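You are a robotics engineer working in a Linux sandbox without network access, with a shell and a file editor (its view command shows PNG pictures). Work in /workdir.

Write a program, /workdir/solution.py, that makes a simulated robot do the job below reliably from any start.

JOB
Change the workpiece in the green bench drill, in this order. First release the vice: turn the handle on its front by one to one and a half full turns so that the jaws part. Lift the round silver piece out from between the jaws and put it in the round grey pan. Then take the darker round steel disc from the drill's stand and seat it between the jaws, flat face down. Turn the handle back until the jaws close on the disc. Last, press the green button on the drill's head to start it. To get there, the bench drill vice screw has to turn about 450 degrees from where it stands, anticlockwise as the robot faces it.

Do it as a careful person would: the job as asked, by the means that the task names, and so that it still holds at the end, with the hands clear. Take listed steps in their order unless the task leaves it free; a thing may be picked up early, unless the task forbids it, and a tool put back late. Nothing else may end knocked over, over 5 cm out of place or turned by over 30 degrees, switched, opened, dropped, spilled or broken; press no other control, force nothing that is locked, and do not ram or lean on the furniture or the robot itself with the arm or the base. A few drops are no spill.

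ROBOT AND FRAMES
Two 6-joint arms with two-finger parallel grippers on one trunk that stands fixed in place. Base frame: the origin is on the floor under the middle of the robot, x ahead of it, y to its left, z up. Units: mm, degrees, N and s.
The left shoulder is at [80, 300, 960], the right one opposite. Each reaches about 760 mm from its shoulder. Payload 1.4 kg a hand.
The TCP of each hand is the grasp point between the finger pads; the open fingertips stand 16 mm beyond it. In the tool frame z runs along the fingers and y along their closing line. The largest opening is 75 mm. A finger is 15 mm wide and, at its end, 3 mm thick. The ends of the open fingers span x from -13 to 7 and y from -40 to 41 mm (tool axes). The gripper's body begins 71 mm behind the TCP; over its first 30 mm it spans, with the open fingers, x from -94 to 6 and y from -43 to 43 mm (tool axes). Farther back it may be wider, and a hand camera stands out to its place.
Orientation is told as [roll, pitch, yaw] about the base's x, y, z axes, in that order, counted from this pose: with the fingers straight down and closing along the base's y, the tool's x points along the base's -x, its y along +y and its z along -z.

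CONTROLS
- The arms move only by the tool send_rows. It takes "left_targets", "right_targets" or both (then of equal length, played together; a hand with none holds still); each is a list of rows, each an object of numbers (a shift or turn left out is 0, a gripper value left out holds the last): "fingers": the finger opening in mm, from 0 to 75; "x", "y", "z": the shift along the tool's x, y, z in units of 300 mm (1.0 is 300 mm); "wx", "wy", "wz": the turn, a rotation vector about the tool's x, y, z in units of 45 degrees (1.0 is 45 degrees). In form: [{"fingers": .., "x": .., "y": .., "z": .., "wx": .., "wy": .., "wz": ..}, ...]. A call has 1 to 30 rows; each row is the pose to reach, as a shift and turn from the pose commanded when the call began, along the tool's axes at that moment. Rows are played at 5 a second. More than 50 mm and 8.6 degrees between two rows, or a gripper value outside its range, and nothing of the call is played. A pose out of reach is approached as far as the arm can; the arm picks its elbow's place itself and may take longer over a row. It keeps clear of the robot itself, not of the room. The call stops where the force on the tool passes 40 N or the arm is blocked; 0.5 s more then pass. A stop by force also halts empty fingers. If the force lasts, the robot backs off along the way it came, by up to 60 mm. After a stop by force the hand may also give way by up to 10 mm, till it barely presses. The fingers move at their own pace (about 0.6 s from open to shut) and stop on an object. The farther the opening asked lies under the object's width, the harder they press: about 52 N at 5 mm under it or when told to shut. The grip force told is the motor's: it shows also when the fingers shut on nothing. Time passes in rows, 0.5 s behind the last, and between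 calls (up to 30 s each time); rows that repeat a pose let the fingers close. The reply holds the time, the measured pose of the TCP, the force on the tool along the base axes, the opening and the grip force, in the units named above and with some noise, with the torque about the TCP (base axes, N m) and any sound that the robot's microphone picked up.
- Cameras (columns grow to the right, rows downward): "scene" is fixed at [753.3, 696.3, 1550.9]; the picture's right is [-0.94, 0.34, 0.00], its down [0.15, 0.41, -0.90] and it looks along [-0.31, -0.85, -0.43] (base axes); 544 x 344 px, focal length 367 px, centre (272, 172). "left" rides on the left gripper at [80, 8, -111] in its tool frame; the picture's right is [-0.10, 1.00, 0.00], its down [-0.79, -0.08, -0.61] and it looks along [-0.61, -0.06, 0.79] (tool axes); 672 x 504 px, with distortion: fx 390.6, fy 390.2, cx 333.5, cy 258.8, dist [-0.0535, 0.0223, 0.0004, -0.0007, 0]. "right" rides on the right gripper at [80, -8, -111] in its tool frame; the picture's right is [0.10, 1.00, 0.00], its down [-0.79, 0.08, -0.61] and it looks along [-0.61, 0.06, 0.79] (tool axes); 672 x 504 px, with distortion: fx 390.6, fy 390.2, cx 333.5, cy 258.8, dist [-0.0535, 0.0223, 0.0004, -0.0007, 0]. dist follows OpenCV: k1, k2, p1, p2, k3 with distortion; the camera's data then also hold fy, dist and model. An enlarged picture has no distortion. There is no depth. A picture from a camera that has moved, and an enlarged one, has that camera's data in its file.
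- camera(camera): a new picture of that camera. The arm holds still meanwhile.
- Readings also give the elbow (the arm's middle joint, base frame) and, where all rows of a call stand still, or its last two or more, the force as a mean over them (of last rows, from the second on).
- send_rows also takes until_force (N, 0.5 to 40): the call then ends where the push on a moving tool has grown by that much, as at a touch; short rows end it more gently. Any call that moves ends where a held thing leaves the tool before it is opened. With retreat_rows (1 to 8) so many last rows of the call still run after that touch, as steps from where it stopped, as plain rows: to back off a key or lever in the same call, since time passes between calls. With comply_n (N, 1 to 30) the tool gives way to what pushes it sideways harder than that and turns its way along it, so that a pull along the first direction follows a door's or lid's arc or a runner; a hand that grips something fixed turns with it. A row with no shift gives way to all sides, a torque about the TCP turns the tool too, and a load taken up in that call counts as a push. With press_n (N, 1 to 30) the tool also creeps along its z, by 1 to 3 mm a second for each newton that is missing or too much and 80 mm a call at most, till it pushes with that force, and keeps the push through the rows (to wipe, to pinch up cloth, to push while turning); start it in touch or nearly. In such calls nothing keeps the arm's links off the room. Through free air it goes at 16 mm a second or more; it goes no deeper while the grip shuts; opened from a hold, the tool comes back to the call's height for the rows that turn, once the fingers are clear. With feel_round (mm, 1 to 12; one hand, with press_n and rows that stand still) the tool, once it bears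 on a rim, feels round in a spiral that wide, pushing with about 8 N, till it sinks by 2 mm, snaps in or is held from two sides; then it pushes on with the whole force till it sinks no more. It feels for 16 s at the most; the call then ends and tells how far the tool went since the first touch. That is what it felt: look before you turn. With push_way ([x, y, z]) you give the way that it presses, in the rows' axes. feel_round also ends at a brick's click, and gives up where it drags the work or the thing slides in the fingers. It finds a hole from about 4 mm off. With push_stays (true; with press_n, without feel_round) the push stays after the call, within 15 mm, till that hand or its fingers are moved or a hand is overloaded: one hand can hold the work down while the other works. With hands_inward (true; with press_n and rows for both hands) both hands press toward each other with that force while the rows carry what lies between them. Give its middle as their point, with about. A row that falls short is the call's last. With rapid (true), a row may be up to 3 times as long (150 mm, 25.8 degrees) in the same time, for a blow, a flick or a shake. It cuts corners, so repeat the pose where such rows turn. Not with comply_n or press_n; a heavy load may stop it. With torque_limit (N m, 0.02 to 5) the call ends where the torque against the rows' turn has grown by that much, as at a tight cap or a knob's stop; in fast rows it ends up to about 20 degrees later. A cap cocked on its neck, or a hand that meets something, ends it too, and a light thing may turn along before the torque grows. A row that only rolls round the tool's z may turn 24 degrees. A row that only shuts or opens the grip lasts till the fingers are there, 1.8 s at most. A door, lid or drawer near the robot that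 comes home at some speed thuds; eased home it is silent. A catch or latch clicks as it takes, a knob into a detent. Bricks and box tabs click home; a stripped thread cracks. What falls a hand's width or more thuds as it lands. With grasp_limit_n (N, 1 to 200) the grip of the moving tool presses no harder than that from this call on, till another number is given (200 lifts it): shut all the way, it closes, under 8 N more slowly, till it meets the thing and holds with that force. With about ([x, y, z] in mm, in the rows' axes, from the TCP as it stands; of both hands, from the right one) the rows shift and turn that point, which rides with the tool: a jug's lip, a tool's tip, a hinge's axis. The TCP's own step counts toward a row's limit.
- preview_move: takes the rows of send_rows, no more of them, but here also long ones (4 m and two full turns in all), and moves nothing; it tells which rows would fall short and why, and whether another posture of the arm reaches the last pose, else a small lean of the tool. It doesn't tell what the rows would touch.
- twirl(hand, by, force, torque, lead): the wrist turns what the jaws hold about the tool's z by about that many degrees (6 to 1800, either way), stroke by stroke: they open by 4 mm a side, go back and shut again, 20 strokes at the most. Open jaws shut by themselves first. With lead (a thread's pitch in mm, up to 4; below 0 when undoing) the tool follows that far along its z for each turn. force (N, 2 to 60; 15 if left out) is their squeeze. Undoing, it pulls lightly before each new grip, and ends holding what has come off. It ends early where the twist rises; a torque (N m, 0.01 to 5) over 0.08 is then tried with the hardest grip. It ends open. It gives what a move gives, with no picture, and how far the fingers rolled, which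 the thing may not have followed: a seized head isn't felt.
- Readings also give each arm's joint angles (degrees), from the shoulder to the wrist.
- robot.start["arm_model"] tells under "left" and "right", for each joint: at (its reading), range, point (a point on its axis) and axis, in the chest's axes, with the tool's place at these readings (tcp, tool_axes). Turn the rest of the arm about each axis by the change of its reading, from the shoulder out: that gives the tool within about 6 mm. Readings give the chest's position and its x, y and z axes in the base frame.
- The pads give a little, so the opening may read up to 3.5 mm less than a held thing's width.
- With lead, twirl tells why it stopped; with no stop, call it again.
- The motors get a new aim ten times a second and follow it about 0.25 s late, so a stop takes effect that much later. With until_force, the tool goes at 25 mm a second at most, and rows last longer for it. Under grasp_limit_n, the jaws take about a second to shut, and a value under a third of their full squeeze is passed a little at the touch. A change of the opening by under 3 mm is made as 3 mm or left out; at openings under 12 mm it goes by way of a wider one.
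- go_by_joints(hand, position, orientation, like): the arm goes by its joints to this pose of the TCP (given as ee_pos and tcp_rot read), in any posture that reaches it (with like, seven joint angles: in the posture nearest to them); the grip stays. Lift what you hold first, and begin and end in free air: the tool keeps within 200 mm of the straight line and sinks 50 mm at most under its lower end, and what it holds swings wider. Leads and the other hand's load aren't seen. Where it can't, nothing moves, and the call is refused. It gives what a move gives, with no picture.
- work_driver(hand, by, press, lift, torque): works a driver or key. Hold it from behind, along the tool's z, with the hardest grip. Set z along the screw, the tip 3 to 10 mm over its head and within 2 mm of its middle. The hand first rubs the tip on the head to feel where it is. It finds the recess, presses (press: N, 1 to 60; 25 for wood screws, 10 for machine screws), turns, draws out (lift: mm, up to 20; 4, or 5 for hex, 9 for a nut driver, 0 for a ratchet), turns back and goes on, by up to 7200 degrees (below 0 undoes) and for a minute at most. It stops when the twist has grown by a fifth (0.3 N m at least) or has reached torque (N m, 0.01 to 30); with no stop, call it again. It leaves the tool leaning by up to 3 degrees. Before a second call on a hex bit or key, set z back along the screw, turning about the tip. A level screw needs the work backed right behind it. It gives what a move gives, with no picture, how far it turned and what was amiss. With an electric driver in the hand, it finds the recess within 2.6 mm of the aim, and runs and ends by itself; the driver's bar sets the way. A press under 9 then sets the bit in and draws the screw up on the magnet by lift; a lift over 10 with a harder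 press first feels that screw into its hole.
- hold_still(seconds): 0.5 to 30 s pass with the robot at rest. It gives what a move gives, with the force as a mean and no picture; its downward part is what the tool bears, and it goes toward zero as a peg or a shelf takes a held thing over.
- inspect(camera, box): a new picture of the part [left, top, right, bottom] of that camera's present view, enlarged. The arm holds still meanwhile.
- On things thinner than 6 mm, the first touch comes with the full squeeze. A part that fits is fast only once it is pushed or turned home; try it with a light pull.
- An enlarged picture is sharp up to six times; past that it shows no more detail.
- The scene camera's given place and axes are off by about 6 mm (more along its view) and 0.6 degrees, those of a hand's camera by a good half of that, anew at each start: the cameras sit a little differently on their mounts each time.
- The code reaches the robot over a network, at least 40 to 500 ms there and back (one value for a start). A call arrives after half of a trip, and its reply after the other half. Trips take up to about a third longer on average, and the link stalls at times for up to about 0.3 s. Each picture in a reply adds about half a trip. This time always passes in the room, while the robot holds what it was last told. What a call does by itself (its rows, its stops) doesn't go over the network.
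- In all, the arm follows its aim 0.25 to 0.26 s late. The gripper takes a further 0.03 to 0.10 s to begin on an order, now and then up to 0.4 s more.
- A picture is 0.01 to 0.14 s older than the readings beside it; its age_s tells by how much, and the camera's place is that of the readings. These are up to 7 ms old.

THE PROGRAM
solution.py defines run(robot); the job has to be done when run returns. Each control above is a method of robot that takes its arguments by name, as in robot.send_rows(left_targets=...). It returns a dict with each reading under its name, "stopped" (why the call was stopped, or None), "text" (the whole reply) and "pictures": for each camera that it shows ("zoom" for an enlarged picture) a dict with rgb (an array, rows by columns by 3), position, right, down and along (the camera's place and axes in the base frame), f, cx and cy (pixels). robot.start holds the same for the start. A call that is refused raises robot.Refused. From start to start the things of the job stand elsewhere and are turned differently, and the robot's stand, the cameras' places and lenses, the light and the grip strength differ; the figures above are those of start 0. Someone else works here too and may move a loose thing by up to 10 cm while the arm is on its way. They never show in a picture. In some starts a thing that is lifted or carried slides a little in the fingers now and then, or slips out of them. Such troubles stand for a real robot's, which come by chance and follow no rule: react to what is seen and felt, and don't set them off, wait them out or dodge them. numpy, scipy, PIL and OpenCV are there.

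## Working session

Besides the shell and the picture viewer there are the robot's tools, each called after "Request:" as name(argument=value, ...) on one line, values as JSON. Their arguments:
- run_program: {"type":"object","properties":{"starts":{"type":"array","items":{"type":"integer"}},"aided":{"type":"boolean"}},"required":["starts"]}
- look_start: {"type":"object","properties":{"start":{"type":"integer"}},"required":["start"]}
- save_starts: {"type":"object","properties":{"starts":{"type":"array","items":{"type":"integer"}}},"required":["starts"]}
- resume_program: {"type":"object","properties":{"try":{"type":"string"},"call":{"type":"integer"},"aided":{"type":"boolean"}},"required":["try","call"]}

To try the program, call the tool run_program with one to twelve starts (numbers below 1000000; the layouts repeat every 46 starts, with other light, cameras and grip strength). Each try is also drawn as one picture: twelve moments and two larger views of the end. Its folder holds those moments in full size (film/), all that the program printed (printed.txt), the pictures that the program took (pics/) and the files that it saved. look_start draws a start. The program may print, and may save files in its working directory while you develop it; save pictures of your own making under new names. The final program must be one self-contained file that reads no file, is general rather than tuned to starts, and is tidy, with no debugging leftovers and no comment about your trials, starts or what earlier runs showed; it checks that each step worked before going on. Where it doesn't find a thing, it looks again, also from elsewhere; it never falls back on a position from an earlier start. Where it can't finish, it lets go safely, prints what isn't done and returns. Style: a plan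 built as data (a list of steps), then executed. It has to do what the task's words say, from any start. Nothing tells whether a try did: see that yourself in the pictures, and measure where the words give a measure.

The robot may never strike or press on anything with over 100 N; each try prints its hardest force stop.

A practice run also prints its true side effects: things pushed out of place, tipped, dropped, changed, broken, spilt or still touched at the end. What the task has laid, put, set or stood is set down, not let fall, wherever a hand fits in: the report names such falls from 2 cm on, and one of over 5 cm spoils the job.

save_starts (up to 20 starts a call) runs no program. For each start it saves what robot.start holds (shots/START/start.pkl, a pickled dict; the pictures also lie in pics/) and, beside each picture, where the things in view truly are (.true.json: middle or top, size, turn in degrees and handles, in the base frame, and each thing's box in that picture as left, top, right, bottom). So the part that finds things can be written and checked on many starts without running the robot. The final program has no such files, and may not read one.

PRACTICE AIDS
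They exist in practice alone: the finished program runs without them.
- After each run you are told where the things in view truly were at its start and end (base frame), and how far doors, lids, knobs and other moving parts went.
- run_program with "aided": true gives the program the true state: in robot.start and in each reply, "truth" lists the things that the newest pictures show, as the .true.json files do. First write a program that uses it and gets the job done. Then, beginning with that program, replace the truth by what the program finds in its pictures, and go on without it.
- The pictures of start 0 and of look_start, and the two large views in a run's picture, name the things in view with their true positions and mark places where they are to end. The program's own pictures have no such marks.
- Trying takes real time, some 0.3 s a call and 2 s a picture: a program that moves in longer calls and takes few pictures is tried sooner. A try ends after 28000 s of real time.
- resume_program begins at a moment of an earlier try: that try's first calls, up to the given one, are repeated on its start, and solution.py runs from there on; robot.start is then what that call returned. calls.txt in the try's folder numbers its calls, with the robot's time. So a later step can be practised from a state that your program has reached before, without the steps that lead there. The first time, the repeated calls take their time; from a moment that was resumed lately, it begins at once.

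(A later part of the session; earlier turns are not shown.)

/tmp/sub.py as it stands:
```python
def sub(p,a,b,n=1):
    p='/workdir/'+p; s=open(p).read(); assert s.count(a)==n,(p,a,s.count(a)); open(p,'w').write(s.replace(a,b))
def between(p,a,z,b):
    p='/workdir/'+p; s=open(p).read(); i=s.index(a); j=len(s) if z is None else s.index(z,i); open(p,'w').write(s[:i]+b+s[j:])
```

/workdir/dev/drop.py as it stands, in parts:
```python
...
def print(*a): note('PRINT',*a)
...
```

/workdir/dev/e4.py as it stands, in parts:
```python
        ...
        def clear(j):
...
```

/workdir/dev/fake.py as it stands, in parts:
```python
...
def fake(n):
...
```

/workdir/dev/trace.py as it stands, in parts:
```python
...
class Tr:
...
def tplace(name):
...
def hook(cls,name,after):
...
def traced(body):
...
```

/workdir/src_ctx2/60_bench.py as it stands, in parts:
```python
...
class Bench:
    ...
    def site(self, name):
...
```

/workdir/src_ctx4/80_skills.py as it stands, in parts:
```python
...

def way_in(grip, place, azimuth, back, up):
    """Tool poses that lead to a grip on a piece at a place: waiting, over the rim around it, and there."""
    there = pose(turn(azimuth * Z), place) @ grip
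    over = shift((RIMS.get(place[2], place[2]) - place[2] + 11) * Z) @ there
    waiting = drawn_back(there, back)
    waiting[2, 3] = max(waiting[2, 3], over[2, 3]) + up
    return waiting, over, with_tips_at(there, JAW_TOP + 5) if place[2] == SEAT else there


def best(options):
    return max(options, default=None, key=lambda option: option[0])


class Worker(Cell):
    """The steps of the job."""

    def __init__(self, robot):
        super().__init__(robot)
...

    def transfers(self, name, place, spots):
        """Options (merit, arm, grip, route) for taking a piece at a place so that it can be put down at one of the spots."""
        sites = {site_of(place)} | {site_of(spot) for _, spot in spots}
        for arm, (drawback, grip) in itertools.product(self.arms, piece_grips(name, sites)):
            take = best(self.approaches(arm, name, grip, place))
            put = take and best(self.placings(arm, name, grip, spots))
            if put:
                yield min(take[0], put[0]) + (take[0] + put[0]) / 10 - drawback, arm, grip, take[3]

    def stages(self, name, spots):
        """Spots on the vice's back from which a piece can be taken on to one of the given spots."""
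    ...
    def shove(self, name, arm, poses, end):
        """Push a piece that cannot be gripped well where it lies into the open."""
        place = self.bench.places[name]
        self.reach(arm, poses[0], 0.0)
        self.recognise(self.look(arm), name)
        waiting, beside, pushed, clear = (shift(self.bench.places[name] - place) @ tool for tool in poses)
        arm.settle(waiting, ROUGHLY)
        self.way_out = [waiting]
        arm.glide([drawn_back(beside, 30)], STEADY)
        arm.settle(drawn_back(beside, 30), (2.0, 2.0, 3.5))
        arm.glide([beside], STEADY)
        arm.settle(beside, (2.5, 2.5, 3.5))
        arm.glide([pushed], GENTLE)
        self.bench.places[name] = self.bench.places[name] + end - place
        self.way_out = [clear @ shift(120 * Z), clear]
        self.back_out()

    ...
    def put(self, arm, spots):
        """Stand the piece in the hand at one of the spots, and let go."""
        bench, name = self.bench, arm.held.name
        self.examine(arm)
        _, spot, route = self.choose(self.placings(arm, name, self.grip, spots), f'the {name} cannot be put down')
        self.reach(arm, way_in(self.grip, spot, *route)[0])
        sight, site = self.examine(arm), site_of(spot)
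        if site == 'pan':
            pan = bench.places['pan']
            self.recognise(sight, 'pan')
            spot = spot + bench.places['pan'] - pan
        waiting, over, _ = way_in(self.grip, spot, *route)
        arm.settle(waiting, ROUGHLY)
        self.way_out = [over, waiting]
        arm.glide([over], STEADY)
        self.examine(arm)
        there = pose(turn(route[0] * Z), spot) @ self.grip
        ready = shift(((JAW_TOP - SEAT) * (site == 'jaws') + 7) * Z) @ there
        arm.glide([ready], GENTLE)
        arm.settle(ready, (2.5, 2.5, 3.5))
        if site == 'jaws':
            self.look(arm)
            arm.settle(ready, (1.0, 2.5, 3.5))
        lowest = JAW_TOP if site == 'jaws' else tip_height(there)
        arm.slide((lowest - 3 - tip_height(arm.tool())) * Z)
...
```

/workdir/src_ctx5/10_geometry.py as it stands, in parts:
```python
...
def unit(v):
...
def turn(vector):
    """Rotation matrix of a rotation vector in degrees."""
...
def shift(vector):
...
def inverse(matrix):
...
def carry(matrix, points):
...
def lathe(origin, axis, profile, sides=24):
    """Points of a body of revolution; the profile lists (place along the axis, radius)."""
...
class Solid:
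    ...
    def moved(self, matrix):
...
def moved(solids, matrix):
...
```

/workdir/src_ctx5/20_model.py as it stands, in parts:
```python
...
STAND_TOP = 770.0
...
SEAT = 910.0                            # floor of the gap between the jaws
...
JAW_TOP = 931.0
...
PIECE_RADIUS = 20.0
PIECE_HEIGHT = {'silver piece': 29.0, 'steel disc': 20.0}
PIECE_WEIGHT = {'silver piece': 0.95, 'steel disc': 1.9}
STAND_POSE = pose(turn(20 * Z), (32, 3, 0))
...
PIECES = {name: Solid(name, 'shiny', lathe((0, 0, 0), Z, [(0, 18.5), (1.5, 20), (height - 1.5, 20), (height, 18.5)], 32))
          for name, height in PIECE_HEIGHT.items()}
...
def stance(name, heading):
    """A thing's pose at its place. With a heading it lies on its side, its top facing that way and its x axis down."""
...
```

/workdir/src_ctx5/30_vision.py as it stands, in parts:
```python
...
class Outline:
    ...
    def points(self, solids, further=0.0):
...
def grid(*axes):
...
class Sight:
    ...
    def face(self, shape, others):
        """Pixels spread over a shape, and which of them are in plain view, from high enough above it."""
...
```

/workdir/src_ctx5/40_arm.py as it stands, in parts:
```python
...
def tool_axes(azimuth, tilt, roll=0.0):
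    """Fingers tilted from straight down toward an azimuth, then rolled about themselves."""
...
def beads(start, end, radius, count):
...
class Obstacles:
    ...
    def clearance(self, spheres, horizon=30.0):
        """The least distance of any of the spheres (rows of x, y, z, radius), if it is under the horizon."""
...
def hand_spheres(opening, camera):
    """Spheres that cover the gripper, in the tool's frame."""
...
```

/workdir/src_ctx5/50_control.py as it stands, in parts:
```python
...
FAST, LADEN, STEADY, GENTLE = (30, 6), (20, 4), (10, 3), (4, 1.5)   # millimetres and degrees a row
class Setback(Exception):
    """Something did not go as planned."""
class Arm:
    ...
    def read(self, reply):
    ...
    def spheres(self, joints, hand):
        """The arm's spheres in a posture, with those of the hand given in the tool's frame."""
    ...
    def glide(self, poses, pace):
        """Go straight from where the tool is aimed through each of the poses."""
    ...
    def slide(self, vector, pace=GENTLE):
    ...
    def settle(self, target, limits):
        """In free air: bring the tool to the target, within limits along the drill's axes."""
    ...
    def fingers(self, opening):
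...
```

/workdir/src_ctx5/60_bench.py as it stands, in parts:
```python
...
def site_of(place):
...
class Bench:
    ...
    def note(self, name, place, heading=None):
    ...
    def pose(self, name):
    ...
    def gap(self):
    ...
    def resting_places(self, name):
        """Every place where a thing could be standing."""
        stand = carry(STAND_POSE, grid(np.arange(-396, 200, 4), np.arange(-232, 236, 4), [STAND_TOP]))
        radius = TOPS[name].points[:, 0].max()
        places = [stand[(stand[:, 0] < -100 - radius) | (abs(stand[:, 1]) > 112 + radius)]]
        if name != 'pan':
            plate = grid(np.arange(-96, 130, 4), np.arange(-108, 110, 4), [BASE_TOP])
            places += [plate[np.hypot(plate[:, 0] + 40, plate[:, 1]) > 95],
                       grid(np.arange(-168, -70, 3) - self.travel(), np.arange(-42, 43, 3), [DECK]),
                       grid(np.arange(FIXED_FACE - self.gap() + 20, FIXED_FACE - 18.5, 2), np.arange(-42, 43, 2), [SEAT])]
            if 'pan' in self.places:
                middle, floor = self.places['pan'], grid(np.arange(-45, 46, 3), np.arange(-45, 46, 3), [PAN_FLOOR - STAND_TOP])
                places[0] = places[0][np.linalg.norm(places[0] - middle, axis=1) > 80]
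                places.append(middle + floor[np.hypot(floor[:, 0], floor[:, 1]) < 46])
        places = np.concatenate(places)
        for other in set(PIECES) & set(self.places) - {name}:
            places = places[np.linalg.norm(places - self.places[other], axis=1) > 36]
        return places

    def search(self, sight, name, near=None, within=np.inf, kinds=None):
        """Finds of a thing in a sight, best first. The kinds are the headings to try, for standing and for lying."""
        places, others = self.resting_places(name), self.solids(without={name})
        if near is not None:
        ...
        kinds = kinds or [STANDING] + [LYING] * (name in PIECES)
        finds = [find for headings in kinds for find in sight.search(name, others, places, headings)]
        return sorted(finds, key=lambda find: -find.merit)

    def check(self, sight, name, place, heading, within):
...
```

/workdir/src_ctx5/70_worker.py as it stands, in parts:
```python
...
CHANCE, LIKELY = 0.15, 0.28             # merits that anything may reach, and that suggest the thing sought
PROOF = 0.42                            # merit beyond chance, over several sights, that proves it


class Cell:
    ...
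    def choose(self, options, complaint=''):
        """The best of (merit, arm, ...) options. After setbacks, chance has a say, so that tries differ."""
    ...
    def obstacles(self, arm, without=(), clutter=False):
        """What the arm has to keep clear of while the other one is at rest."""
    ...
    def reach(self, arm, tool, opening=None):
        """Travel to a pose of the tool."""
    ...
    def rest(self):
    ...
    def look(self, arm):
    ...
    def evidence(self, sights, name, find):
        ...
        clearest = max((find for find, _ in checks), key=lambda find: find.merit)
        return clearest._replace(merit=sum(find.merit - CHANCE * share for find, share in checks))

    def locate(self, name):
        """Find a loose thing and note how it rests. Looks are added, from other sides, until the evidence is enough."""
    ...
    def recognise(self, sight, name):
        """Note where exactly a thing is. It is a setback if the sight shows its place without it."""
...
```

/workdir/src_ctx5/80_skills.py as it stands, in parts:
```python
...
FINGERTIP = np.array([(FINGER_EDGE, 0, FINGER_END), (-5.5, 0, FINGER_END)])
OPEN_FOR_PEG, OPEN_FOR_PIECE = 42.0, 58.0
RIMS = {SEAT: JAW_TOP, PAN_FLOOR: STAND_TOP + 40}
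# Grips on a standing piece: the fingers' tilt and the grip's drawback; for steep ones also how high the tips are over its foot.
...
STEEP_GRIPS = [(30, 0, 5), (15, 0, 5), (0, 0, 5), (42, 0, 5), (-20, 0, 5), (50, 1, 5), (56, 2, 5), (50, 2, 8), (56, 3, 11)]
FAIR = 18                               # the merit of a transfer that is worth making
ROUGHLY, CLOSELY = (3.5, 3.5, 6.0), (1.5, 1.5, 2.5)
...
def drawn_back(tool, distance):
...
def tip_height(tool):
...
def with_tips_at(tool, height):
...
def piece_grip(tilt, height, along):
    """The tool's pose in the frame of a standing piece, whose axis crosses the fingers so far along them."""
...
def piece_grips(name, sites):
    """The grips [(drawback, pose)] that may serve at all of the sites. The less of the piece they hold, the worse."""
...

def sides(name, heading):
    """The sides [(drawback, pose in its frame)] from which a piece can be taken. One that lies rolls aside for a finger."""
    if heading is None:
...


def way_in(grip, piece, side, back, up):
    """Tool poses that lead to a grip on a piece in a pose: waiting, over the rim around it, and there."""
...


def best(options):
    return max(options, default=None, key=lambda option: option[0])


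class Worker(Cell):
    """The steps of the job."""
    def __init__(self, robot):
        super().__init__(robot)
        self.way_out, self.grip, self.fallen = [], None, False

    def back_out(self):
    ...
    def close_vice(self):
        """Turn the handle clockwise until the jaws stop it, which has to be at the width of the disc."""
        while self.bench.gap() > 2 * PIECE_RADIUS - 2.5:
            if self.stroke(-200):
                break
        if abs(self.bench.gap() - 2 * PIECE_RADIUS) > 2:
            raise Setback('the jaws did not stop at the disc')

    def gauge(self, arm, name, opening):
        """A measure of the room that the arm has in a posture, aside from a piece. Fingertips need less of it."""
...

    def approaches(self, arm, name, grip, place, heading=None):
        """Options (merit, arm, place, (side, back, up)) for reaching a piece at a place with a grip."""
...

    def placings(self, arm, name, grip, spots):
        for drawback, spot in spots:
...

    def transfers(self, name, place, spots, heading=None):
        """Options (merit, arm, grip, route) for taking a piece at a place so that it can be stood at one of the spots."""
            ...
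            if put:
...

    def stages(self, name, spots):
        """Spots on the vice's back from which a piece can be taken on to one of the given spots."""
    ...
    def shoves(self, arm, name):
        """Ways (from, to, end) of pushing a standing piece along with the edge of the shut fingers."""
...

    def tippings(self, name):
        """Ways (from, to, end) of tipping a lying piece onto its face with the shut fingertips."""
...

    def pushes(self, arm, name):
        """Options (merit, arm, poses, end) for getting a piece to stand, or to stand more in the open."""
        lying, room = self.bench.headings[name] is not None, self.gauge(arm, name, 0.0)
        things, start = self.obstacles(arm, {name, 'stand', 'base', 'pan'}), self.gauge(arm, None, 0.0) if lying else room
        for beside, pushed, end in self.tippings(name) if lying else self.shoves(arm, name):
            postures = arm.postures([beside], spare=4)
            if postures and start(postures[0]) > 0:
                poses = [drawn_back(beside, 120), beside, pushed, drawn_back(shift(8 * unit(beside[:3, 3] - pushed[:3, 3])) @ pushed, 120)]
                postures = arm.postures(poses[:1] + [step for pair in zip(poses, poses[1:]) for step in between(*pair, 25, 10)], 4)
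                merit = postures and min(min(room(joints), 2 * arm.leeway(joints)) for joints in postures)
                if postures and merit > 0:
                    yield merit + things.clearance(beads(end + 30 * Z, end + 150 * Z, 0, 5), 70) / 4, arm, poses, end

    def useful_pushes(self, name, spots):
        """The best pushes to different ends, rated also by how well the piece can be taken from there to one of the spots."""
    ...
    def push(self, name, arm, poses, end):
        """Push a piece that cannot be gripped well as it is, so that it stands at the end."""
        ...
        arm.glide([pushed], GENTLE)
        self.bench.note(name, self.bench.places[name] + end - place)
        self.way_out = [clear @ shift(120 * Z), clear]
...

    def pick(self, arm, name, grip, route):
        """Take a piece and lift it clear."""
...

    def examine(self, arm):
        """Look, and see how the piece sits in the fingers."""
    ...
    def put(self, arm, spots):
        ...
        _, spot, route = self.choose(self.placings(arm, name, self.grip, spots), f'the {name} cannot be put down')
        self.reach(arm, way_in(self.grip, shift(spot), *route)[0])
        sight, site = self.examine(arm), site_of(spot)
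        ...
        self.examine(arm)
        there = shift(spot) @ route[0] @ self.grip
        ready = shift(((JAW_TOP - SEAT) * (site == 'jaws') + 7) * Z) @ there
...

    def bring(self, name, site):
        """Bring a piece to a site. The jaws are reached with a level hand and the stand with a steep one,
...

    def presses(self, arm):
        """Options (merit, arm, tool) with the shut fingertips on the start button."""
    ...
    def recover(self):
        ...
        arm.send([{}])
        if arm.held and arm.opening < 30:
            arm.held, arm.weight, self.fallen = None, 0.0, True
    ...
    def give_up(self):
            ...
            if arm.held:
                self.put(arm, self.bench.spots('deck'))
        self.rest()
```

```bash
cd /workdir; cat > /tmp/e1.py <<'E'
exec(open('/tmp/sub.py').read())
# bench
sub('src/60_bench.py','''        places = np.concatenate(places)
        for other in set(PIECES) & set(self.places) - {name}:
            places = places[np.linalg.norm(places - self.places[other], axis=1) > 36]
        return places
''','''            for other in set(PIECES) & set(self.places) - {name}:
                places = [part[np.linalg.norm(part - self.places[other], axis=1) > 36] for part in places]
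        return np.concatenate(places)
''')
sub('src/60_bench.py','''        finds = [find for headings in kinds for find in sight.search(name, others, places, headings)]
''','''        finds = [find for headings in kinds for find in sight.search(name, others, places, headings)
                 if find.heading is None or site_of(find.place) != 'jaws']
''')
sub('src/70_worker.py','''PROOF = 0.42                            # merit beyond chance, over several sights, that proves it
''','''PROOF = 0.42                            # merit beyond chance, over several sights, that proves it
JAWS_LIKENESS = 0.1                     # merit that the edges of the empty jaws add
''')
sub('src/70_worker.py','''        return clearest._replace(merit=sum(find.merit - CHANCE * share for find, share in checks))
''','''        chance = CHANCE + JAWS_LIKENESS * (site_of(find.place) == 'jaws')
        return clearest._replace(merit=sum(find.merit - chance * share for find, share in checks))
''')
p='src/80_skills.py'
sub(p,'''OPEN_FOR_PEG, OPEN_FOR_PIECE = 42.0, 58.0
''','''DIAMETER = 2 * PIECE_RADIUS
PLAY = 18.0                             # by how much the fingers open wider than what they take
OPEN_FOR_PEG, OPEN_FOR_PIECE = 42.0, DIAMETER + PLAY
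ALL_SIDES = [(0, azimuth) for azimuth in range(-165, 181, 15)]
''')
between(p,'def sides(name, heading):','def best(options):','''def way_in(grip, place, azimuth, back, up):
    """Tool poses that lead to a grip on a piece at a place: waiting, over the rim around it, and there."""
    floor, there = place[2], pose(turn(azimuth * Z), place) @ grip
    over = shift((RIMS.get(floor, floor) - floor + 11) * Z) @ there
    waiting = drawn_back(there, back)
    waiting[2, 3] = max(waiting[2, 3], over[2, 3]) + up
    return waiting, over, with_tips_at(there, JAW_TOP + 5) if floor == SEAT else there


def way_past(piece, tool):
    """Tool poses for leaning a piece on the stand and leaving it: waiting, there, out from under it, and clear."""
    there = shift((STAND_TOP - piece[:, 2].min()) * Z) @ tool
    out = shift(tool[:3, 2] * (-50, -50, 0)) @ there
    return shift(75 * Z) @ there, there, out, shift(75 * Z) @ out


''')
sub(p,"self.way_out, self.grip, self.fallen = [], None, False","self.way_out, self.grip, self.sideways, self.fallen = [], None, False, False")
sub(p,'''        while self.bench.gap() > 2 * PIECE_RADIUS - 2.5:''','''        while self.bench.gap() > DIAMETER - 2.5:''')
sub(p,'''abs(self.bench.gap() - 2 * PIECE_RADIUS) > 2''','''abs(self.bench.gap() - DIAMETER) > 2''')
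between(p,'    def approaches(','    def placings(','''    def approaches(self, arm, name, grip, place, sides=ALL_SIDES, opening=OPEN_FOR_PIECE):
        """Options (merit, arm, place, (azimuth, back, up)) for reaching a piece at a place with a grip."""
        room, near, far = self.gauge(arm, name, opening), self.obstacles(arm, {name}), self.obstacles(arm, clutter=True)
        load = np.c_[carry(inverse(grip), lathe((0, 0, 0), Z, [(6, 18), (PIECE_HEIGHT[name], 18)], 12)), np.full(24, 2)]
        hand = np.r_[hand_spheres(opening, arm.camera), load]
        for drawback, azimuth in sides:
            _, over, there = way_in(grip, place, azimuth, 0, 0)
            postures = arm.postures([there, over], spare=4)
            inner = min(map(room, postures)) if postures else 0
            for back, up in ((70, 4), (110, 4), (110, 35), (150, 20), (45, 45)) if inner > 0 else ():
                waiting = way_in(grip, place, azimuth, back, up)[0]
                outer = arm.postures(between(over, waiting, 25, 10), spare=4)
                if outer:
                    passage = min(min(room(joints), 3 * near.clearance(arm.spheres(joints, load)[:24], 7)) for joints in outer)
                    aloft = far.clearance(arm.spheres(outer[-1], hand), 20)
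                    seen = carry(arm.mount @ inverse(waiting), place + PIECE_HEIGHT[name] * Z)
                    framed = np.clip(30 + np.degrees(np.arctan2(seen[1], seen[2])), 0, 10)
                    if min(passage, aloft) > 0:
                        leeway = min(map(arm.leeway, postures + outer))
                        merit = min(inner, passage, 2 * leeway) + aloft / 4 + min(leeway, 25) / 3 + framed - back / 60
                        yield merit - drawback, arm, place, (azimuth, back, up)

''')
between(p,'    def transfers(','    def stages(','''    def transfers(self, name, place, spots):
        """Options (merit, arm, grip, route) for taking a piece at a place so that it can be stood at one of the spots."""
        sites = {site_of(spot) for _, spot in spots} | {site_of(place)}
        for arm, (drawback, grip) in itertools.product(self.arms, piece_grips(name, sites)):
            take = best(self.approaches(arm, name, grip, place))
            put = take and best(self.placings(arm, name, grip, spots))
            if put:
                yield min(take[0], put[0]) + (take[0] + put[0]) / 10 - drawback, arm, grip, take[3]

''')
between(p,'    def tippings(','    def useful_pushes(','''    def pushes(self, arm, name):
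        """Options (merit, arm, poses, end) for getting a piece to stand more in the open."""
        room, things = self.gauge(arm, name, 0.0), self.obstacles(arm, {name, 'stand', 'base'})
        for beside, pushed, end in self.shoves(arm, name):
            postures = arm.postures([beside], spare=4)
            if postures and room(postures[0]) > 0:
                poses = [drawn_back(beside, 120), beside, pushed, drawn_back(shift(8 * unit(beside[:3, 3] - pushed[:3, 3])) @ pushed, 120)]
                postures = arm.postures(poses[:1] + [step for pair in zip(poses, poses[1:]) for step in between(*pair, 25, 10)], 4)
                merit = postures and min(min(room(joints), 2 * arm.leeway(joints)) for joints in postures)
                if postures and merit > 0:
                    yield merit + things.clearance(beads(end + 30 * Z, end + 150 * Z, 0, 5), 70) / 4, arm, poses, end

''')
between(p,'    def pick(','    def examine(','''    def pick(self, arm, name, grip, route, width=DIAMETER):
        """Take a piece where it has a width, and lift it clear."""
        bench = self.bench
        self.reach(arm, way_in(grip, bench.places[name], *route)[0], width + PLAY)
        self.recognise(self.look(arm), name)
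        waiting, over, there = way_in(grip, bench.places[name], *route)
        arm.settle(waiting, ROUGHLY)
        self.way_out = [over, waiting]
        arm.glide([over], STEADY)
        self.look(arm)
        arm.settle(over, (2.0, 2.0, 6.0))
        arm.glide([there], STEADY)
        arm.settle(there, CLOSELY)
        if site_of(bench.places[name]) == 'jaws':
            arm.slide((JAW_TOP - 9 - tip_height(arm.tool())) * Z)
        self.sideways = bench.headings[name] is not None
        if not -5 < arm.fingers(0.0) - width < 3 + 4 * self.sideways:
            raise Setback(f'the fingers missed the {name}')
        piece = inverse(arm.tool()) @ shift(bench.places.pop(name)) @ squared(name, route[0], width, self.sideways)
        self.grip = inverse(shift(-carry(piece, PIECES[name].centre) * Y) @ piece)
        arm.held, arm.weight = PIECES[name].moved(inverse(self.grip)), PIECE_WEIGHT[name]
        arm.glide([over], GENTLE)
        arm.settle(over, (4.0, 4.0, 5.0))
        self.way_out = [waiting]
        self.back_out()

''')
sub(p,'''def way_in(grip''','''def squared(name, azimuth, width, lying):
    """A piece's pose at its place once fingers from an azimuth have closed on its rim or, if it lies, maybe on its faces."""
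    return stance(name, azimuth + 90 * (width != DIAMETER)) if lying else pose(turn(azimuth * Z))


def way_in(grip''')
sub(p,"way_in(self.grip, shift(spot), *route)","way_in(self.grip, spot, *route)",2)
sub(p,"there = shift(spot) @ route[0] @ self.grip","there = pose(turn(route[0] * Z), spot) @ self.grip")
between(p,'    def bring(','    def presses(','''    def leanings(self, arm, piece):
        """Options (merit, arm, poses, spot) for leaning a piece, given in the tool's frame, so that it settles on its face."""
        room, things = self.gauge(arm, piece.name, OPEN_FOR_PIECE), self.obstacles(arm, {piece.name, 'stand'})
        spots = carry(STAND_POSE, grid(np.arange(-335, -100, 45), np.arange(-170, 171, 48), [STAND_TOP]))
        spots = [(things.clearance(beads(spot + 20 * Z, spot + 150 * Z, 0, 5), 80), spot) for spot in spots]
        axis = unit(piece.points[-1] + piece.points[-17] - 2 * piece.centre)
        for azimuth, tilt, roll in grid(np.arange(-165, 181, 15), (45, 52, 30, 10), (90, -90, 0, 45, -45, 135, -135)):
            axes = tool_axes(azimuth, tilt, roll)
            upright = abs(axes[2] @ axis)
            for space, spot in spots if upright > 0.7 else ():
                tool = pose(axes, spot - axes @ piece.centre)
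                poses = way_past(carry(tool, piece.points), tool)
                postures = space > 45 and arm.postures(poses, spare=5)
                merit = postures and min(min(room(joints), 2 * arm.leeway(joints)) for joints in postures)
                if postures and merit > 0:
                    yield merit + space / 4 + 20 * upright, arm, poses, spot

    def rescues(self, name):
        """Options (merit, arm, grip, route, width) for taking a piece that lies, by its faces or by its rim."""
        place, heading = self.bench.places[name], self.bench.headings[name]
        for arm, (width, quarter), (tilt, drawback, _) in itertools.product(
                self.arms, ((PIECE_HEIGHT[name], 90), (DIAMETER, 0)), STEEP_GRIPS[:7]):
            grip = shift(12 * Z) @ piece_grip(tilt, 2, 9.0)
            sides = [(abs(skew) / 3, heading + quarter + half + skew) for half, skew in grid((0, 180), (0, -10, 10, -20, 20))]
            take = best(self.approaches(arm, name, grip, place, sides, width + PLAY))
            if take and any(self.leanings(arm, PIECES[name].moved(inverse(grip) @ squared(name, 0, width, True)))):
                yield take[0] - drawback, arm, grip, take[3], width

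    def lean(self, arm):
        """Lean the piece in the hand on the stand, and draw the fingers out so that it settles on its face."""
        name = arm.held.name
        _, (waiting, there, out, clear), spot = self.choose(self.leanings(arm, arm.held), f'the {name} cannot be put down')
        self.reach(arm, waiting)
        self.look(arm)
        self.way_out = [waiting]
        arm.glide([shift(10 * Z) @ there], STEADY)
        arm.settle(shift(10 * Z) @ there, ROUGHLY)
        arm.weight = 0.0
        arm.slide(-11 * Z)
        arm.fingers(arm.opening + 14)
        arm.held = None
        self.bench.note(name, spot)
        arm.glide([out], GENTLE)
        self.way_out = [clear]
        self.back_out()

    def advance(self, name, site):
        """Make one move that brings a piece nearer to a site. Tells if there was one."""
        bench = self.bench
        if bench.headings[name] is not None:
            options = list(self.rescues(name))
            if options:
                arm, *grasp = self.choose(options)
                self.pick(arm, name, *grasp)
                self.lean(arm)
            return bool(options)
        place, spots = bench.places[name], bench.spots(site)
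        options = list(self.transfers(name, place, spots))
        if not options:
            spots = list(self.stages(name, spots))
            options = list(self.transfers(name, place, spots))
        awkward = site_of(place) == 'stand' and not any(option[0] > FAIR for option in options)
        pushes = list(self.useful_pushes(name, spots)) if awkward else []
        if pushes:
            self.push(name, *self.choose(pushes))
        elif options:
            arm, grip, route = self.choose(options)
            self.pick(arm, name, grip, route)
            self.put(arm, spots)
        return bool(pushes or options)

    def bring(self, name, site):
        """Bring a piece to a site. The jaws are reached with a level hand and the stand with a steep one,
        so on the way the piece is stood on the vice's back and taken anew.
        One that has fallen into the pan is, if the fingers fit in, lifted and set down properly."""
        bench = self.bench
        for arm in self.arms:
            if arm.held:
                self.put_somewhere(arm, site)
        for _ in range(8):
            if name not in bench.places or site == 'pan' and site_of(bench.places[name]) == 'deck':
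                self.locate('pan')
            self.locate(name)
            arrived = site_of(bench.places[name]) == site
            if arrived and (site == 'jaws' or not self.fallen):
                return
            if not self.advance(name, site):
                if arrived:
                    return
                raise Setback(f'the {name} is out of reach')
        raise Setback(f'the {name} does not stay where it is put')

    def put_somewhere(self, arm, site):
        """Put the piece in the hand down at a site or, where its grip does not allow that, on the vice's back."""
        if self.sideways:
            return self.lean(arm)
        if site == 'pan':
            self.locate('pan')
        spots = self.bench.spots(site)
        self.put(arm, spots if any(self.placings(arm, arm.held.name, self.grip, spots)) else self.bench.spots('deck'))

''')
sub(p,'''                self.put(arm, self.bench.spots('deck'))
        self.rest()''','''                self.put_somewhere(arm, 'deck')
        self.rest()''')
sub(p,"if arm.held and arm.opening < 30:","if arm.held and arm.opening < (15 if self.sideways else 30):")
E
python /tmp/e1.py && ./build.sh && cat > dev/plan7.py <<'E'
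# reach of a piece lying at random places
exec(open('/workdir/dev/fake.py').read())
import time
K=int(sys.argv[1]); tot=[]
for n in [int(a) for a in sys.argv[2:]]:
    w=fake(n); b=w.bench; b.crank+=450; rng=np.random.default_rng(n); out=[]; t=time.time()
    for k in range(K):
        name='silver piece' if k%2==0 else 'steel disc'; keep=dict(b.places); del b.places[name]
        R=b.resting_places(name); R=R[(np.linalg.norm((R-(-260,0,0))[:,:2],axis=1)<150)&(R[:,2]<800)]
        p=rng.choice(R[R[:,2]==774] if k%4==0 else R[R[:,2]==770])
        if p[2]==774 and np.linalg.norm((p-b.places['pan'])[:2])>38: p=np.r_[(b.places['pan']+38*unit((p-b.places['pan'])*(1,1,0)))[:2],774]
        h=rng.uniform(0,180); b.note(name,p,h); m=best(w.rescues(name))
        out.append(f"{name[:2]} {p[0]:.0f},{p[1]:.0f},{site_of(p)[0]}/{h:.0f}:"+(f'{m[0]:.0f}w{m[4]:.0f}' if m else 'NONE')); tot.append(bool(m)); b.places=keep; b.headings[name]=None
    print(n,*out,f'{(time.time()-t)/K:.0f}s',sep=' | ',flush=True)
print(np.mean(tot))
E
export OMP_NUM_THREADS=1; (timeout 500 python dev/plan7.py 6 0 7 17 39 > /tmp/p1.txt 2>&1 &  timeout 500 python dev/plan7.py 6 2 19 5 16 > /tmp/p2.txt 2>&1; wait); cat /tmp/p1.txt /tmp/p2.txt
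```

```text
0 | si -190,-102,p/49:38w40 | st -234,55,s/7:NONE | si -385,38,s/146:43w40 | st -353,-86,s/164:43w40 | si -217,-102,p/131:33w40 | st -237,41,s/98:NONE | 4s
7 | si -226,-69,p/161:NONE | st -189,-22,s/140:NONE | si -171,35,s/54:NONE | st -312,-11,s/157:24w40 | si -229,-80,p/148:NONE | st -363,-69,s/143:42w40 | 2s
17 | si -248,-85,p/29:NONE | st -186,77,s/100:28w40 | si -225,101,s/39:NONE | st -307,105,s/69:40w40 | si -235,-92,p/110:NONE | st -246,-5,s/133:NONE | 2s
39 | si -148,-81,p/97:NONE | st -308,71,s/24:29w40 | si -329,12,s/104:20w40 | st -284,-99,s/142:36w40 | si -151,-57,p/41:NONE | st -370,44,s/169:42w40 | 3s
0.5
2 | si -216,-130,p/54:39w40 | st -350,94,s/147:42w40 | si -295,131,s/108:42w40 | st -341,-60,s/131:42w40 | si -204,-126,p/10:29w40 | st -362,68,s/49:43w40 | 6s
19 | si -189,-48,p/167:NONE | st -305,4,s/49:36w40 | si -193,117,s/56:10w40 | st -378,7,s/129:42w40 | si -157,-63,p/97:NONE | st -235,127,s/56:25w40 | 3s
5 | si -178,-100,p/145:20w40 | st -211,98,s/93:35w40 | si -224,-18,s/10:NONE | st -313,-20,s/69:42w40 | si -184,-121,p/8:36w40 | st -333,104,s/9:42w40 | 4s
16 | si -262,-106,p/78:42w40 | st -258,110,s/17:24w40 | si -254,99,s/112:39w40 | st -262,-32,s/4:NONE | si -280,-118,p/154:42w40 | st -149,-3,s/8:NONE | 3s
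0.7916666666666666
```

```bash
cd /workdir; cat > /tmp/e2.py <<'E'
exec(open('/tmp/sub.py').read())
p='src/80_skills.py'
between(p,'    def leanings(','    def rescues(','''    def leanings(self, arm, name, grip):
        """Options (merit, arm, poses, spot) for leaning a piece on the open stand so that it settles on its face."""
        room, things = self.gauge(arm, name, OPEN_FOR_PIECE), self.obstacles(arm, {name, 'stand'})
        spots = carry(STAND_POSE, grid(np.arange(-335, -100, 45), np.arange(-170, 171, 48), [STAND_TOP]))
        spots = [(things.clearance(beads(spot + 20 * Z, spot + 150 * Z, 0, 5), 80), spot) for spot in spots]
        piece = PIECES[name].moved(inverse(grip))
        for azimuth, tilt, roll in grid(np.arange(-165, 181, 15), (45, 52, 30, 10), (90, -90, 0, 45, -45, 135, -135)):
            axes = tool_axes(azimuth, tilt, roll)
            upright = abs(axes[2] @ grip[2, :3])
            for space, spot in spots if upright > 0.7 else ():
                poses = way_past(piece, pose(axes, spot - axes @ piece.centre))
                postures = space > 45 and arm.postures(poses, spare=5)
                merit = postures and min(min(room(joints), 2 * arm.leeway(joints)) for joints in postures)
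                if postures and merit > 0:
                    yield merit + space / 4 + 20 * upright, arm, poses, spot

''')
sub(p,"any(self.leanings(arm, PIECES[name].moved(inverse(grip) @ squared(name, 0, width, True))))","any(self.leanings(arm, name, inverse(squared(name, 0, width, True)) @ grip))")
sub(p,"self.leanings(arm, arm.held)","self.leanings(arm, name, self.grip)")
sub(p,'''    """Tool poses for leaning a piece on the stand and leaving it: waiting, there, out from under it, and clear."""
    there = shift((STAND_TOP - piece[:, 2].min()) * Z) @ tool
''','''    """Tool poses for leaning a held piece on the stand and leaving it: waiting, there, out from under it, and clear."""
    there = shift((STAND_TOP - carry(tool, piece.points)[:, 2].min()) * Z) @ tool
''')
between(p,'    def advance(','    def bring(','''    def advance(self, name, site):
        """Make one move that brings a piece nearer to a site. Tells if there was one."""
        bench = self.bench
        place, lying, spots = bench.places[name], bench.headings[name] is not None, bench.spots(site)
        options = list(self.rescues(name) if lying else self.transfers(name, place, spots))
        if not options and not lying:
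            spots = list(self.stages(name, spots))
            options = list(self.transfers(name, place, spots))
        awkward = site_of(place) == 'stand' and not any(lying or option[0] > FAIR for option in options)
        pushes = list(self.useful_pushes(name, spots)) if awkward else []
        if pushes:
            self.push(name, *self.choose(pushes))
        elif options:
            arm, *grasp = self.choose(options)
            self.pick(arm, name, *grasp)
            if lying:
                self.lean(arm)
            else:
                self.put(arm, spots)
        return bool(pushes or options)

''')
sub(p,'''            if arrived and (site == 'jaws' or not self.fallen):
                return
            if not self.advance(name, site):
''','''            if arrived and bench.headings[name] is None and (site == 'jaws' or not self.fallen):
                return
            if arrived and self.setbacks > 4 or not self.advance(name, site):
''')
sub(p,"self.bench.note(name, self.bench.places[name] + end - place)","self.bench.places[name] = self.bench.places[name] + end - place")
E
python /tmp/e2.py; cat > dev/lay.py <<'E'
# practice only: lays each piece on its rim once, to try the recovery
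_put=Worker.put; Tr.todo={'silver piece','steel disc'}; Tr.rng=np.random.default_rng(int(time.time()*1000)%100000)
def _laying(w,arm,spots):
    name=arm.held.name
    if name in Tr.todo and arm.tool()[2,2]<-.5:
        Tr.todo.discard(name); room,things=w.gauge(arm,name,58),w.obstacles(arm,{name,'stand'}); opts=[]
        sp=[s for s in carry(STAND_POSE,grid(np.arange(-335,-100,45),np.arange(-170,171,48),[STAND_TOP])) if things.clearance(beads(s+20*Z,s+150*Z,0,5),80)>40]
        for a,t,r in grid(np.arange(-165,181,15),(55,65,72),(90,-90,120,-120,150,-150)):
            ax=tool_axes(a,t,r); up=abs(ax[2]@w.grip[2,:3])
            if up<.36:
                for s in sp:
                    P=way_past(arm.held,pose(ax,s-ax@arm.held.centre)); q=arm.postures(P,5)
                    if q and min(map(room,q))>0: opts.append((Tr.rng.random()*.3-up,P,up))
        if opts:
            _,(wait,there,out,clear),up=best(opts); w.reach(arm,wait); w.look(arm); arm.glide([shift(8*Z)@there],STEADY); arm.settle(shift(8*Z)@there,ROUGHLY); arm.weight=0; arm.slide(-8*Z)
            arm.fingers(54); arm.held=None; arm.glide([out,clear],GENTLE); w.rest(); note('LAID',name,up,tplace(name)); return
        note('LAID not possible')
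    return _put(w,arm,spots)
Worker.put=_laying
hook(Worker,'lean',lambda r,w,arm:note('leaned',tplace('silver piece'),tplace('steel disc')))
_print=print
def print(*a): note('PRINT',*a)
run=traced(run)
E
./build.sh; export OMP_NUM_THREADS=1; cat dev/mock.py | head -70; (timeout 550 python dev/mock.py 0 > /tmp/p1.txt 2>&1 &  timeout 550 python dev/mock.py slip 39 > /tmp/p2.txt 2>&1; wait); tail -5 /tmp/p1.txt /tmp/p2.txt
```

```text
# whole plan against a robot that moves perfectly, with the truth in place of vision
exec(open('/workdir/dev/fake.py').read())
class Mock:
    class Refused(Exception): pass
    def __init__(s,n,trouble=None):
        s.start=pickle.load(open(f'/workdir/shots/{n}/start.pkl','rb')); s.D=drill(n); s.rng=np.random.default_rng(n); s.trouble=trouble
        s.K={h:Kinematics(s.start,h) for h in('left','right')}; s.q={h:rjoints(s.start,h) for h in s.K}; s.C={h:s.K[h].chain(s.q[h])[0] for h in s.K}; s.open={h:75. for h in s.K}
        s.b=Bench(); s.b.crank=s.b.crank_at_start=19.4; s.calls=0; s.held=None; s.peg=None; s.worst=(99,''); s.started=False; s.most=0; s.looks=0; s.band=DEAD_BAND*s.rng.uniform(.5,1.4)*s.rng.uniform(.8,1.2,6)
        s.b.places={k:true_place(n,v,s.D) for k,v in{'silver piece':'aluminium billet','steel disc':'steel billet','pan':'drip pan'}.items()}
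    def reply(s,stopped=None):
        r={'stopped':stopped,'text':'','heard':'click' if s.started else None}
        for h in s.K:
            T=s.K[h].chain(s.q[h])[0]; r[h+'_ee_pos']=T[:3,3].tolist(); r[h+'_tcp_rot']=Rotation.from_matrix(T[:3,:3]@TOOL_DOWN).as_euler('xyz',degrees=True).tolist()
            r[h+'_joint angles']=np.insert(s.q[h],2,0).tolist(); r[h+'_gripper_width']=s.open[h]; r[h+'_contact_force']=[0,0,0]
        return r
    def hold_still(s,seconds): return s.reply()
    def send_rows(s,left_targets=None,right_targets=None,**k):
        s.calls+=1; h='left' if left_targets else 'right'; rows=left_targets or right_targets; C0=s.C[h]; assert len(rows)<=30
        for row in rows:
            g=lambda *n:np.array([row.get(x,0) for x in n]); last=s.C[h]; s.C[h]=C0@pose(turn(45*g('wx','wy','wz')),300*g('x','y','z'))
            d=inverse(last)@s.C[h]; assert np.linalg.norm(d[:3,3])<50 and np.linalg.norm(turn_vector(d[:3,:3]))<8.6
            T=inverse(s.D)@s.C[h]
            if s.peg is not None:
                _,y,z=carry(T,PEG_IN_HAND)-HUB; a=s.b.crank+wrap(np.degrees(np.arctan2(y,z))-s.b.crank)
                stop=19.4-270 if site_of(s.b.places['steel disc'])=='jaws' else -9999
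                if a<stop: T=crank_pose(stop-a)@T; a=stop
                s.b.crank=a; s.most=max(s.most,s.b.turned())
            q=s.K[h].solve(s.D@T,s.q[h],spare=0)
            if q is not None:
                if s.held: _,p,ax=s.K[h].chain(q); q=q-PIECE_WEIGHT[s.held[0]]*np.cross(ax,(s.D@T)[:3,3]-p)[:,2]/STIFFNESS
                e=q-s.q[h]; s.q[h]=np.where(abs(e)>s.band*1.2,q-np.sign(e)*s.band*.85,s.q[h])
            T=inverse(s.D)@s.K[h].chain(s.q[h])[0]; T1=T
            if abs(T[0,3])<30 and abs(T[1,3])<60 and tip_height(T)<JAW_TOP: T=with_tips_at(T,JAW_TOP)
            if T is not T1: q=s.K[h].solve(s.D@T,s.q[h],spare=0); s.q[h]=s.q[h] if q is None else q
            if s.held:
                name,grip=s.held; at=(T@inverse(grip))[:3,3]
                if s.trouble=='slip' and at[2]>960 and s.rng.random()<.1: s.trouble=None; s.held=None; s.open[h]=0.; R=s.b.resting_places(name); s.b.note(name,s.rng.choice(R[np.linalg.norm((R-at)[:,:2],axis=1)<130]),s.rng.uniform(0,180)); print('   slipped to',name,s.b.places[name],round(s.b.headings[name])); return s.reply('left the tool')
            if s.peg is None and s.b.crank is not None:
                ch=s.K[h].chain(s.q[h]); Tt=inverse(s.D)@ch[0]; hand=hand_spheres(s.open[h],np.array([80,0,-111.])); L=link_spheres(ch); L[:,:3]=carry(inverse(s.D),L[:,:3])
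                sp=np.r_[np.c_[carry(Tt,hand[:,:3]),hand[:,3]][hand[:,3]>5],L]; c=Obstacles(s.b.solids()).clearance(sp) if s.calls%1==0 and row is rows[-1] else 99
                if c<s.worst[0]: s.worst=(round(c,1),s.calls)
            if s.open[h]<5 and not s.held:
                tip=carry(T,FINGERTIP).mean(0); p=s.b.places.get('steel disc')
                if p is not None and tip[2]<790 and np.linalg.norm((p-tip)[:2]+12*unit(T[:2,2]))<26: s.b.places['steel disc']=p+(T[:3,3]-(inverse(s.D)@last)[:3,3])*(1,1,0)
                if np.linalg.norm(tip-BUTTON-4*X)<4: s.started=True
            if 'fingers' in row:
                o=row['fingers']
                if o<s.open[h]:
                    if np.linalg.norm(carry(T,PEG_IN_HAND)-carry(crank_pose(s.b.crank),PEG))<8: s.peg=1; o=18.2
                    for name in PIECES:
                        p=s.b.places.get(name)
                        if p is not None and np.linalg.norm((carry(T,(.5,0,6))-p)[:2])<(12 if s.b.headings[name] is None else 22) and 0<tip_height(T)-p[2]<PIECE_HEIGHT[name]:
                            G=inverse(s.b.pose(name))@T; G=G if G[2,2]<0 else swing(180*X,PIECES[name].centre)@G
                            if s.b.headings[name] is not None: G=shift(-(G[:3,3]@G[:3,1])*G[:3,1])@G
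                            s.held=(name,G); o=38.9; del s.b.places[name]; s.b.headings[name]=None
                else:
                    s.peg=None
                    if s.held:
                        name,grip=s.held; at=(T@inverse(grip))[:3,3]; R=s.b.resting_places(name); R=R[R[:,2]<at[2]+25]; R=R[np.linalg.norm((R-at)[:,:2],axis=1)<5]; s.b.places[name]=np.r_[at[:2],R[:,2].max()]; s.held=None
                s.open[h]=o
        if s.trouble in('pan','steel disc') and s.b.turned()>400 and s.trouble in s.b.places and np.linalg.norm(T[:3,3]-s.b.places[s.trouble])<200 and (s.trouble=='pan')==bool(s.held):
            name=s.trouble; old=s.b.places.pop(name); R=s.b.resting_places(name); d=np.linalg.norm(R-old,axis=1); R=R[(d>40)&(d<100)&(R[:,2]==770)]
            if name=='pan': R=R[np.linalg.norm(R-s.b.places['steel disc'],axis=1)>92]
            s.b.places[name]=s.rng.choice(R); s.trouble=None; print('   moved',name,old,'to',s.b.places[name])
        return s.reply()
    def sag(s,name,h,T):
        _,p,ax=s.K[h].chain(s.q[h]); J=np.cross(ax,(s.D@T)[:3,3]-p)[:,2]; return -np.sum(J*np.radians(PIECE_WEIGHT[name]*J/STIFFNESS))
    def camera(s,camera): return s.start
def install(m):
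    G=globals()tail: option used in invalid context -- 5
```

```bash
cd /workdir; tail -n 3 /tmp/p1.txt; tail -n 8 /tmp/p2.txt | cut -c1-200; cat > /tmp/e3.py <<'E'
exec(open('/tmp/sub.py').read())
between('dev/mock.py',"                            G=inverse(s.b.pose(name))@T; G=G if","                else:\n                    s.peg=None","""                            G=inverse(s.b.pose(name))@T; o=38.9 if abs(G[2,1])<.7 else PIECE_HEIGHT[name]-1
                            s.held=(name,G); del s.b.places[name]; s.b.headings[name]=None
""")
E
python /tmp/e3.py; export OMP_NUM_THREADS=1; (timeout 550 python dev/mock.py slip 0 2 > /tmp/p1.txt 2>&1 &  timeout 550 python dev/mock.py slip 39 5 > /tmp/p2.txt 2>&1; wait); tail -n 12 /tmp/p1.txt | cut -c1-200; tail -n 12 /tmp/p2.txt | cut -c1-200
```

```text
0 {'silver': 'pan', 'steel ': 'jaws'} most 459 gap 40.0 started True calls 190 looks 50 worst (15.1, 75) cpu 21 []
39 {'steel ': 'stand', 'silver': 'deck'} most 452 gap 48.0 started False calls 100 looks 31 worst (19.0, 59) cpu 19 ['   slipped to silver piece [-110.   36.  928.] 175', 'setback: the right arm was s
0 {'silver': 'pan', 'steel ': 'jaws'} most 459 gap 40.0 started True calls 198 looks 52 worst (13.1, 88) cpu 25 ['   slipped to silver piece [ -45. -183.  770.] 6', 'setback: the right arm was stopped
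2 {'steel ': 'stand', 'silver': 'stand'} most 462 gap 48.1 started False calls 79 looks 22 worst (19.7, 58) cpu 15 ['   slipped to silver piece [ 56. -32. 829.] 118', 'setback: the right arm was stopp
39 {'steel ': 'stand', 'silver': 'deck'} most 452 gap 48.0 started False calls 100 looks 31 worst (19.0, 59) cpu 19 ['   slipped to silver piece [-110.   36.  928.] 175', 'setback: the right arm was s
5 {'steel ': 'stand', 'silver': 'stand'} most 431 gap 47.8 started False calls 69 looks 20 worst (18.9, 50) cpu 14 ['   slipped to silver piece [-109. -146.  770.] 180', 'setback: the right arm was st
```

```bash
cd /workdir; cat > /tmp/e4.py <<'E'
exec(open('/tmp/sub.py').read())
p='src/80_skills.py'
sub(p,'''        for arm, (width, quarter), (tilt, drawback, _) in itertools.product(
                self.arms, ((PIECE_HEIGHT[name], 90), (DIAMETER, 0)), STEEP_GRIPS[:7]):
            grip = shift(12 * Z) @ piece_grip(tilt, 2, 9.0)
''','''        ways = (PIECE_HEIGHT[name], 90), (DIAMETER, 0)
        for arm, (width, quarter), tilt in itertools.product(self.arms, ways, (0, 15, 30, 42, 52, 62, 75)):
            grip = piece_grip(tilt, 14, 9.0)
''')
sub(p,"yield take[0] - drawback, arm, grip, take[3], width","yield take[0], arm, grip, take[3], width")
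E
python /tmp/e4.py; export OMP_NUM_THREADS=1; timeout 500 python dev/plan7.py 4 0 19; ./build.sh dev/lay.py
```

```text
0 | si -190,-102,p/49:40w40 | st -234,55,s/7:NONE | si -385,38,s/146:43w40 | st -353,-86,s/164:42w40 | 3s
19 | si -189,-48,p/167:NONE | st -305,4,s/49:37w40 | si -193,117,s/56:10w40 | st -378,7,s/129:42w40 | 3s
0.75
```

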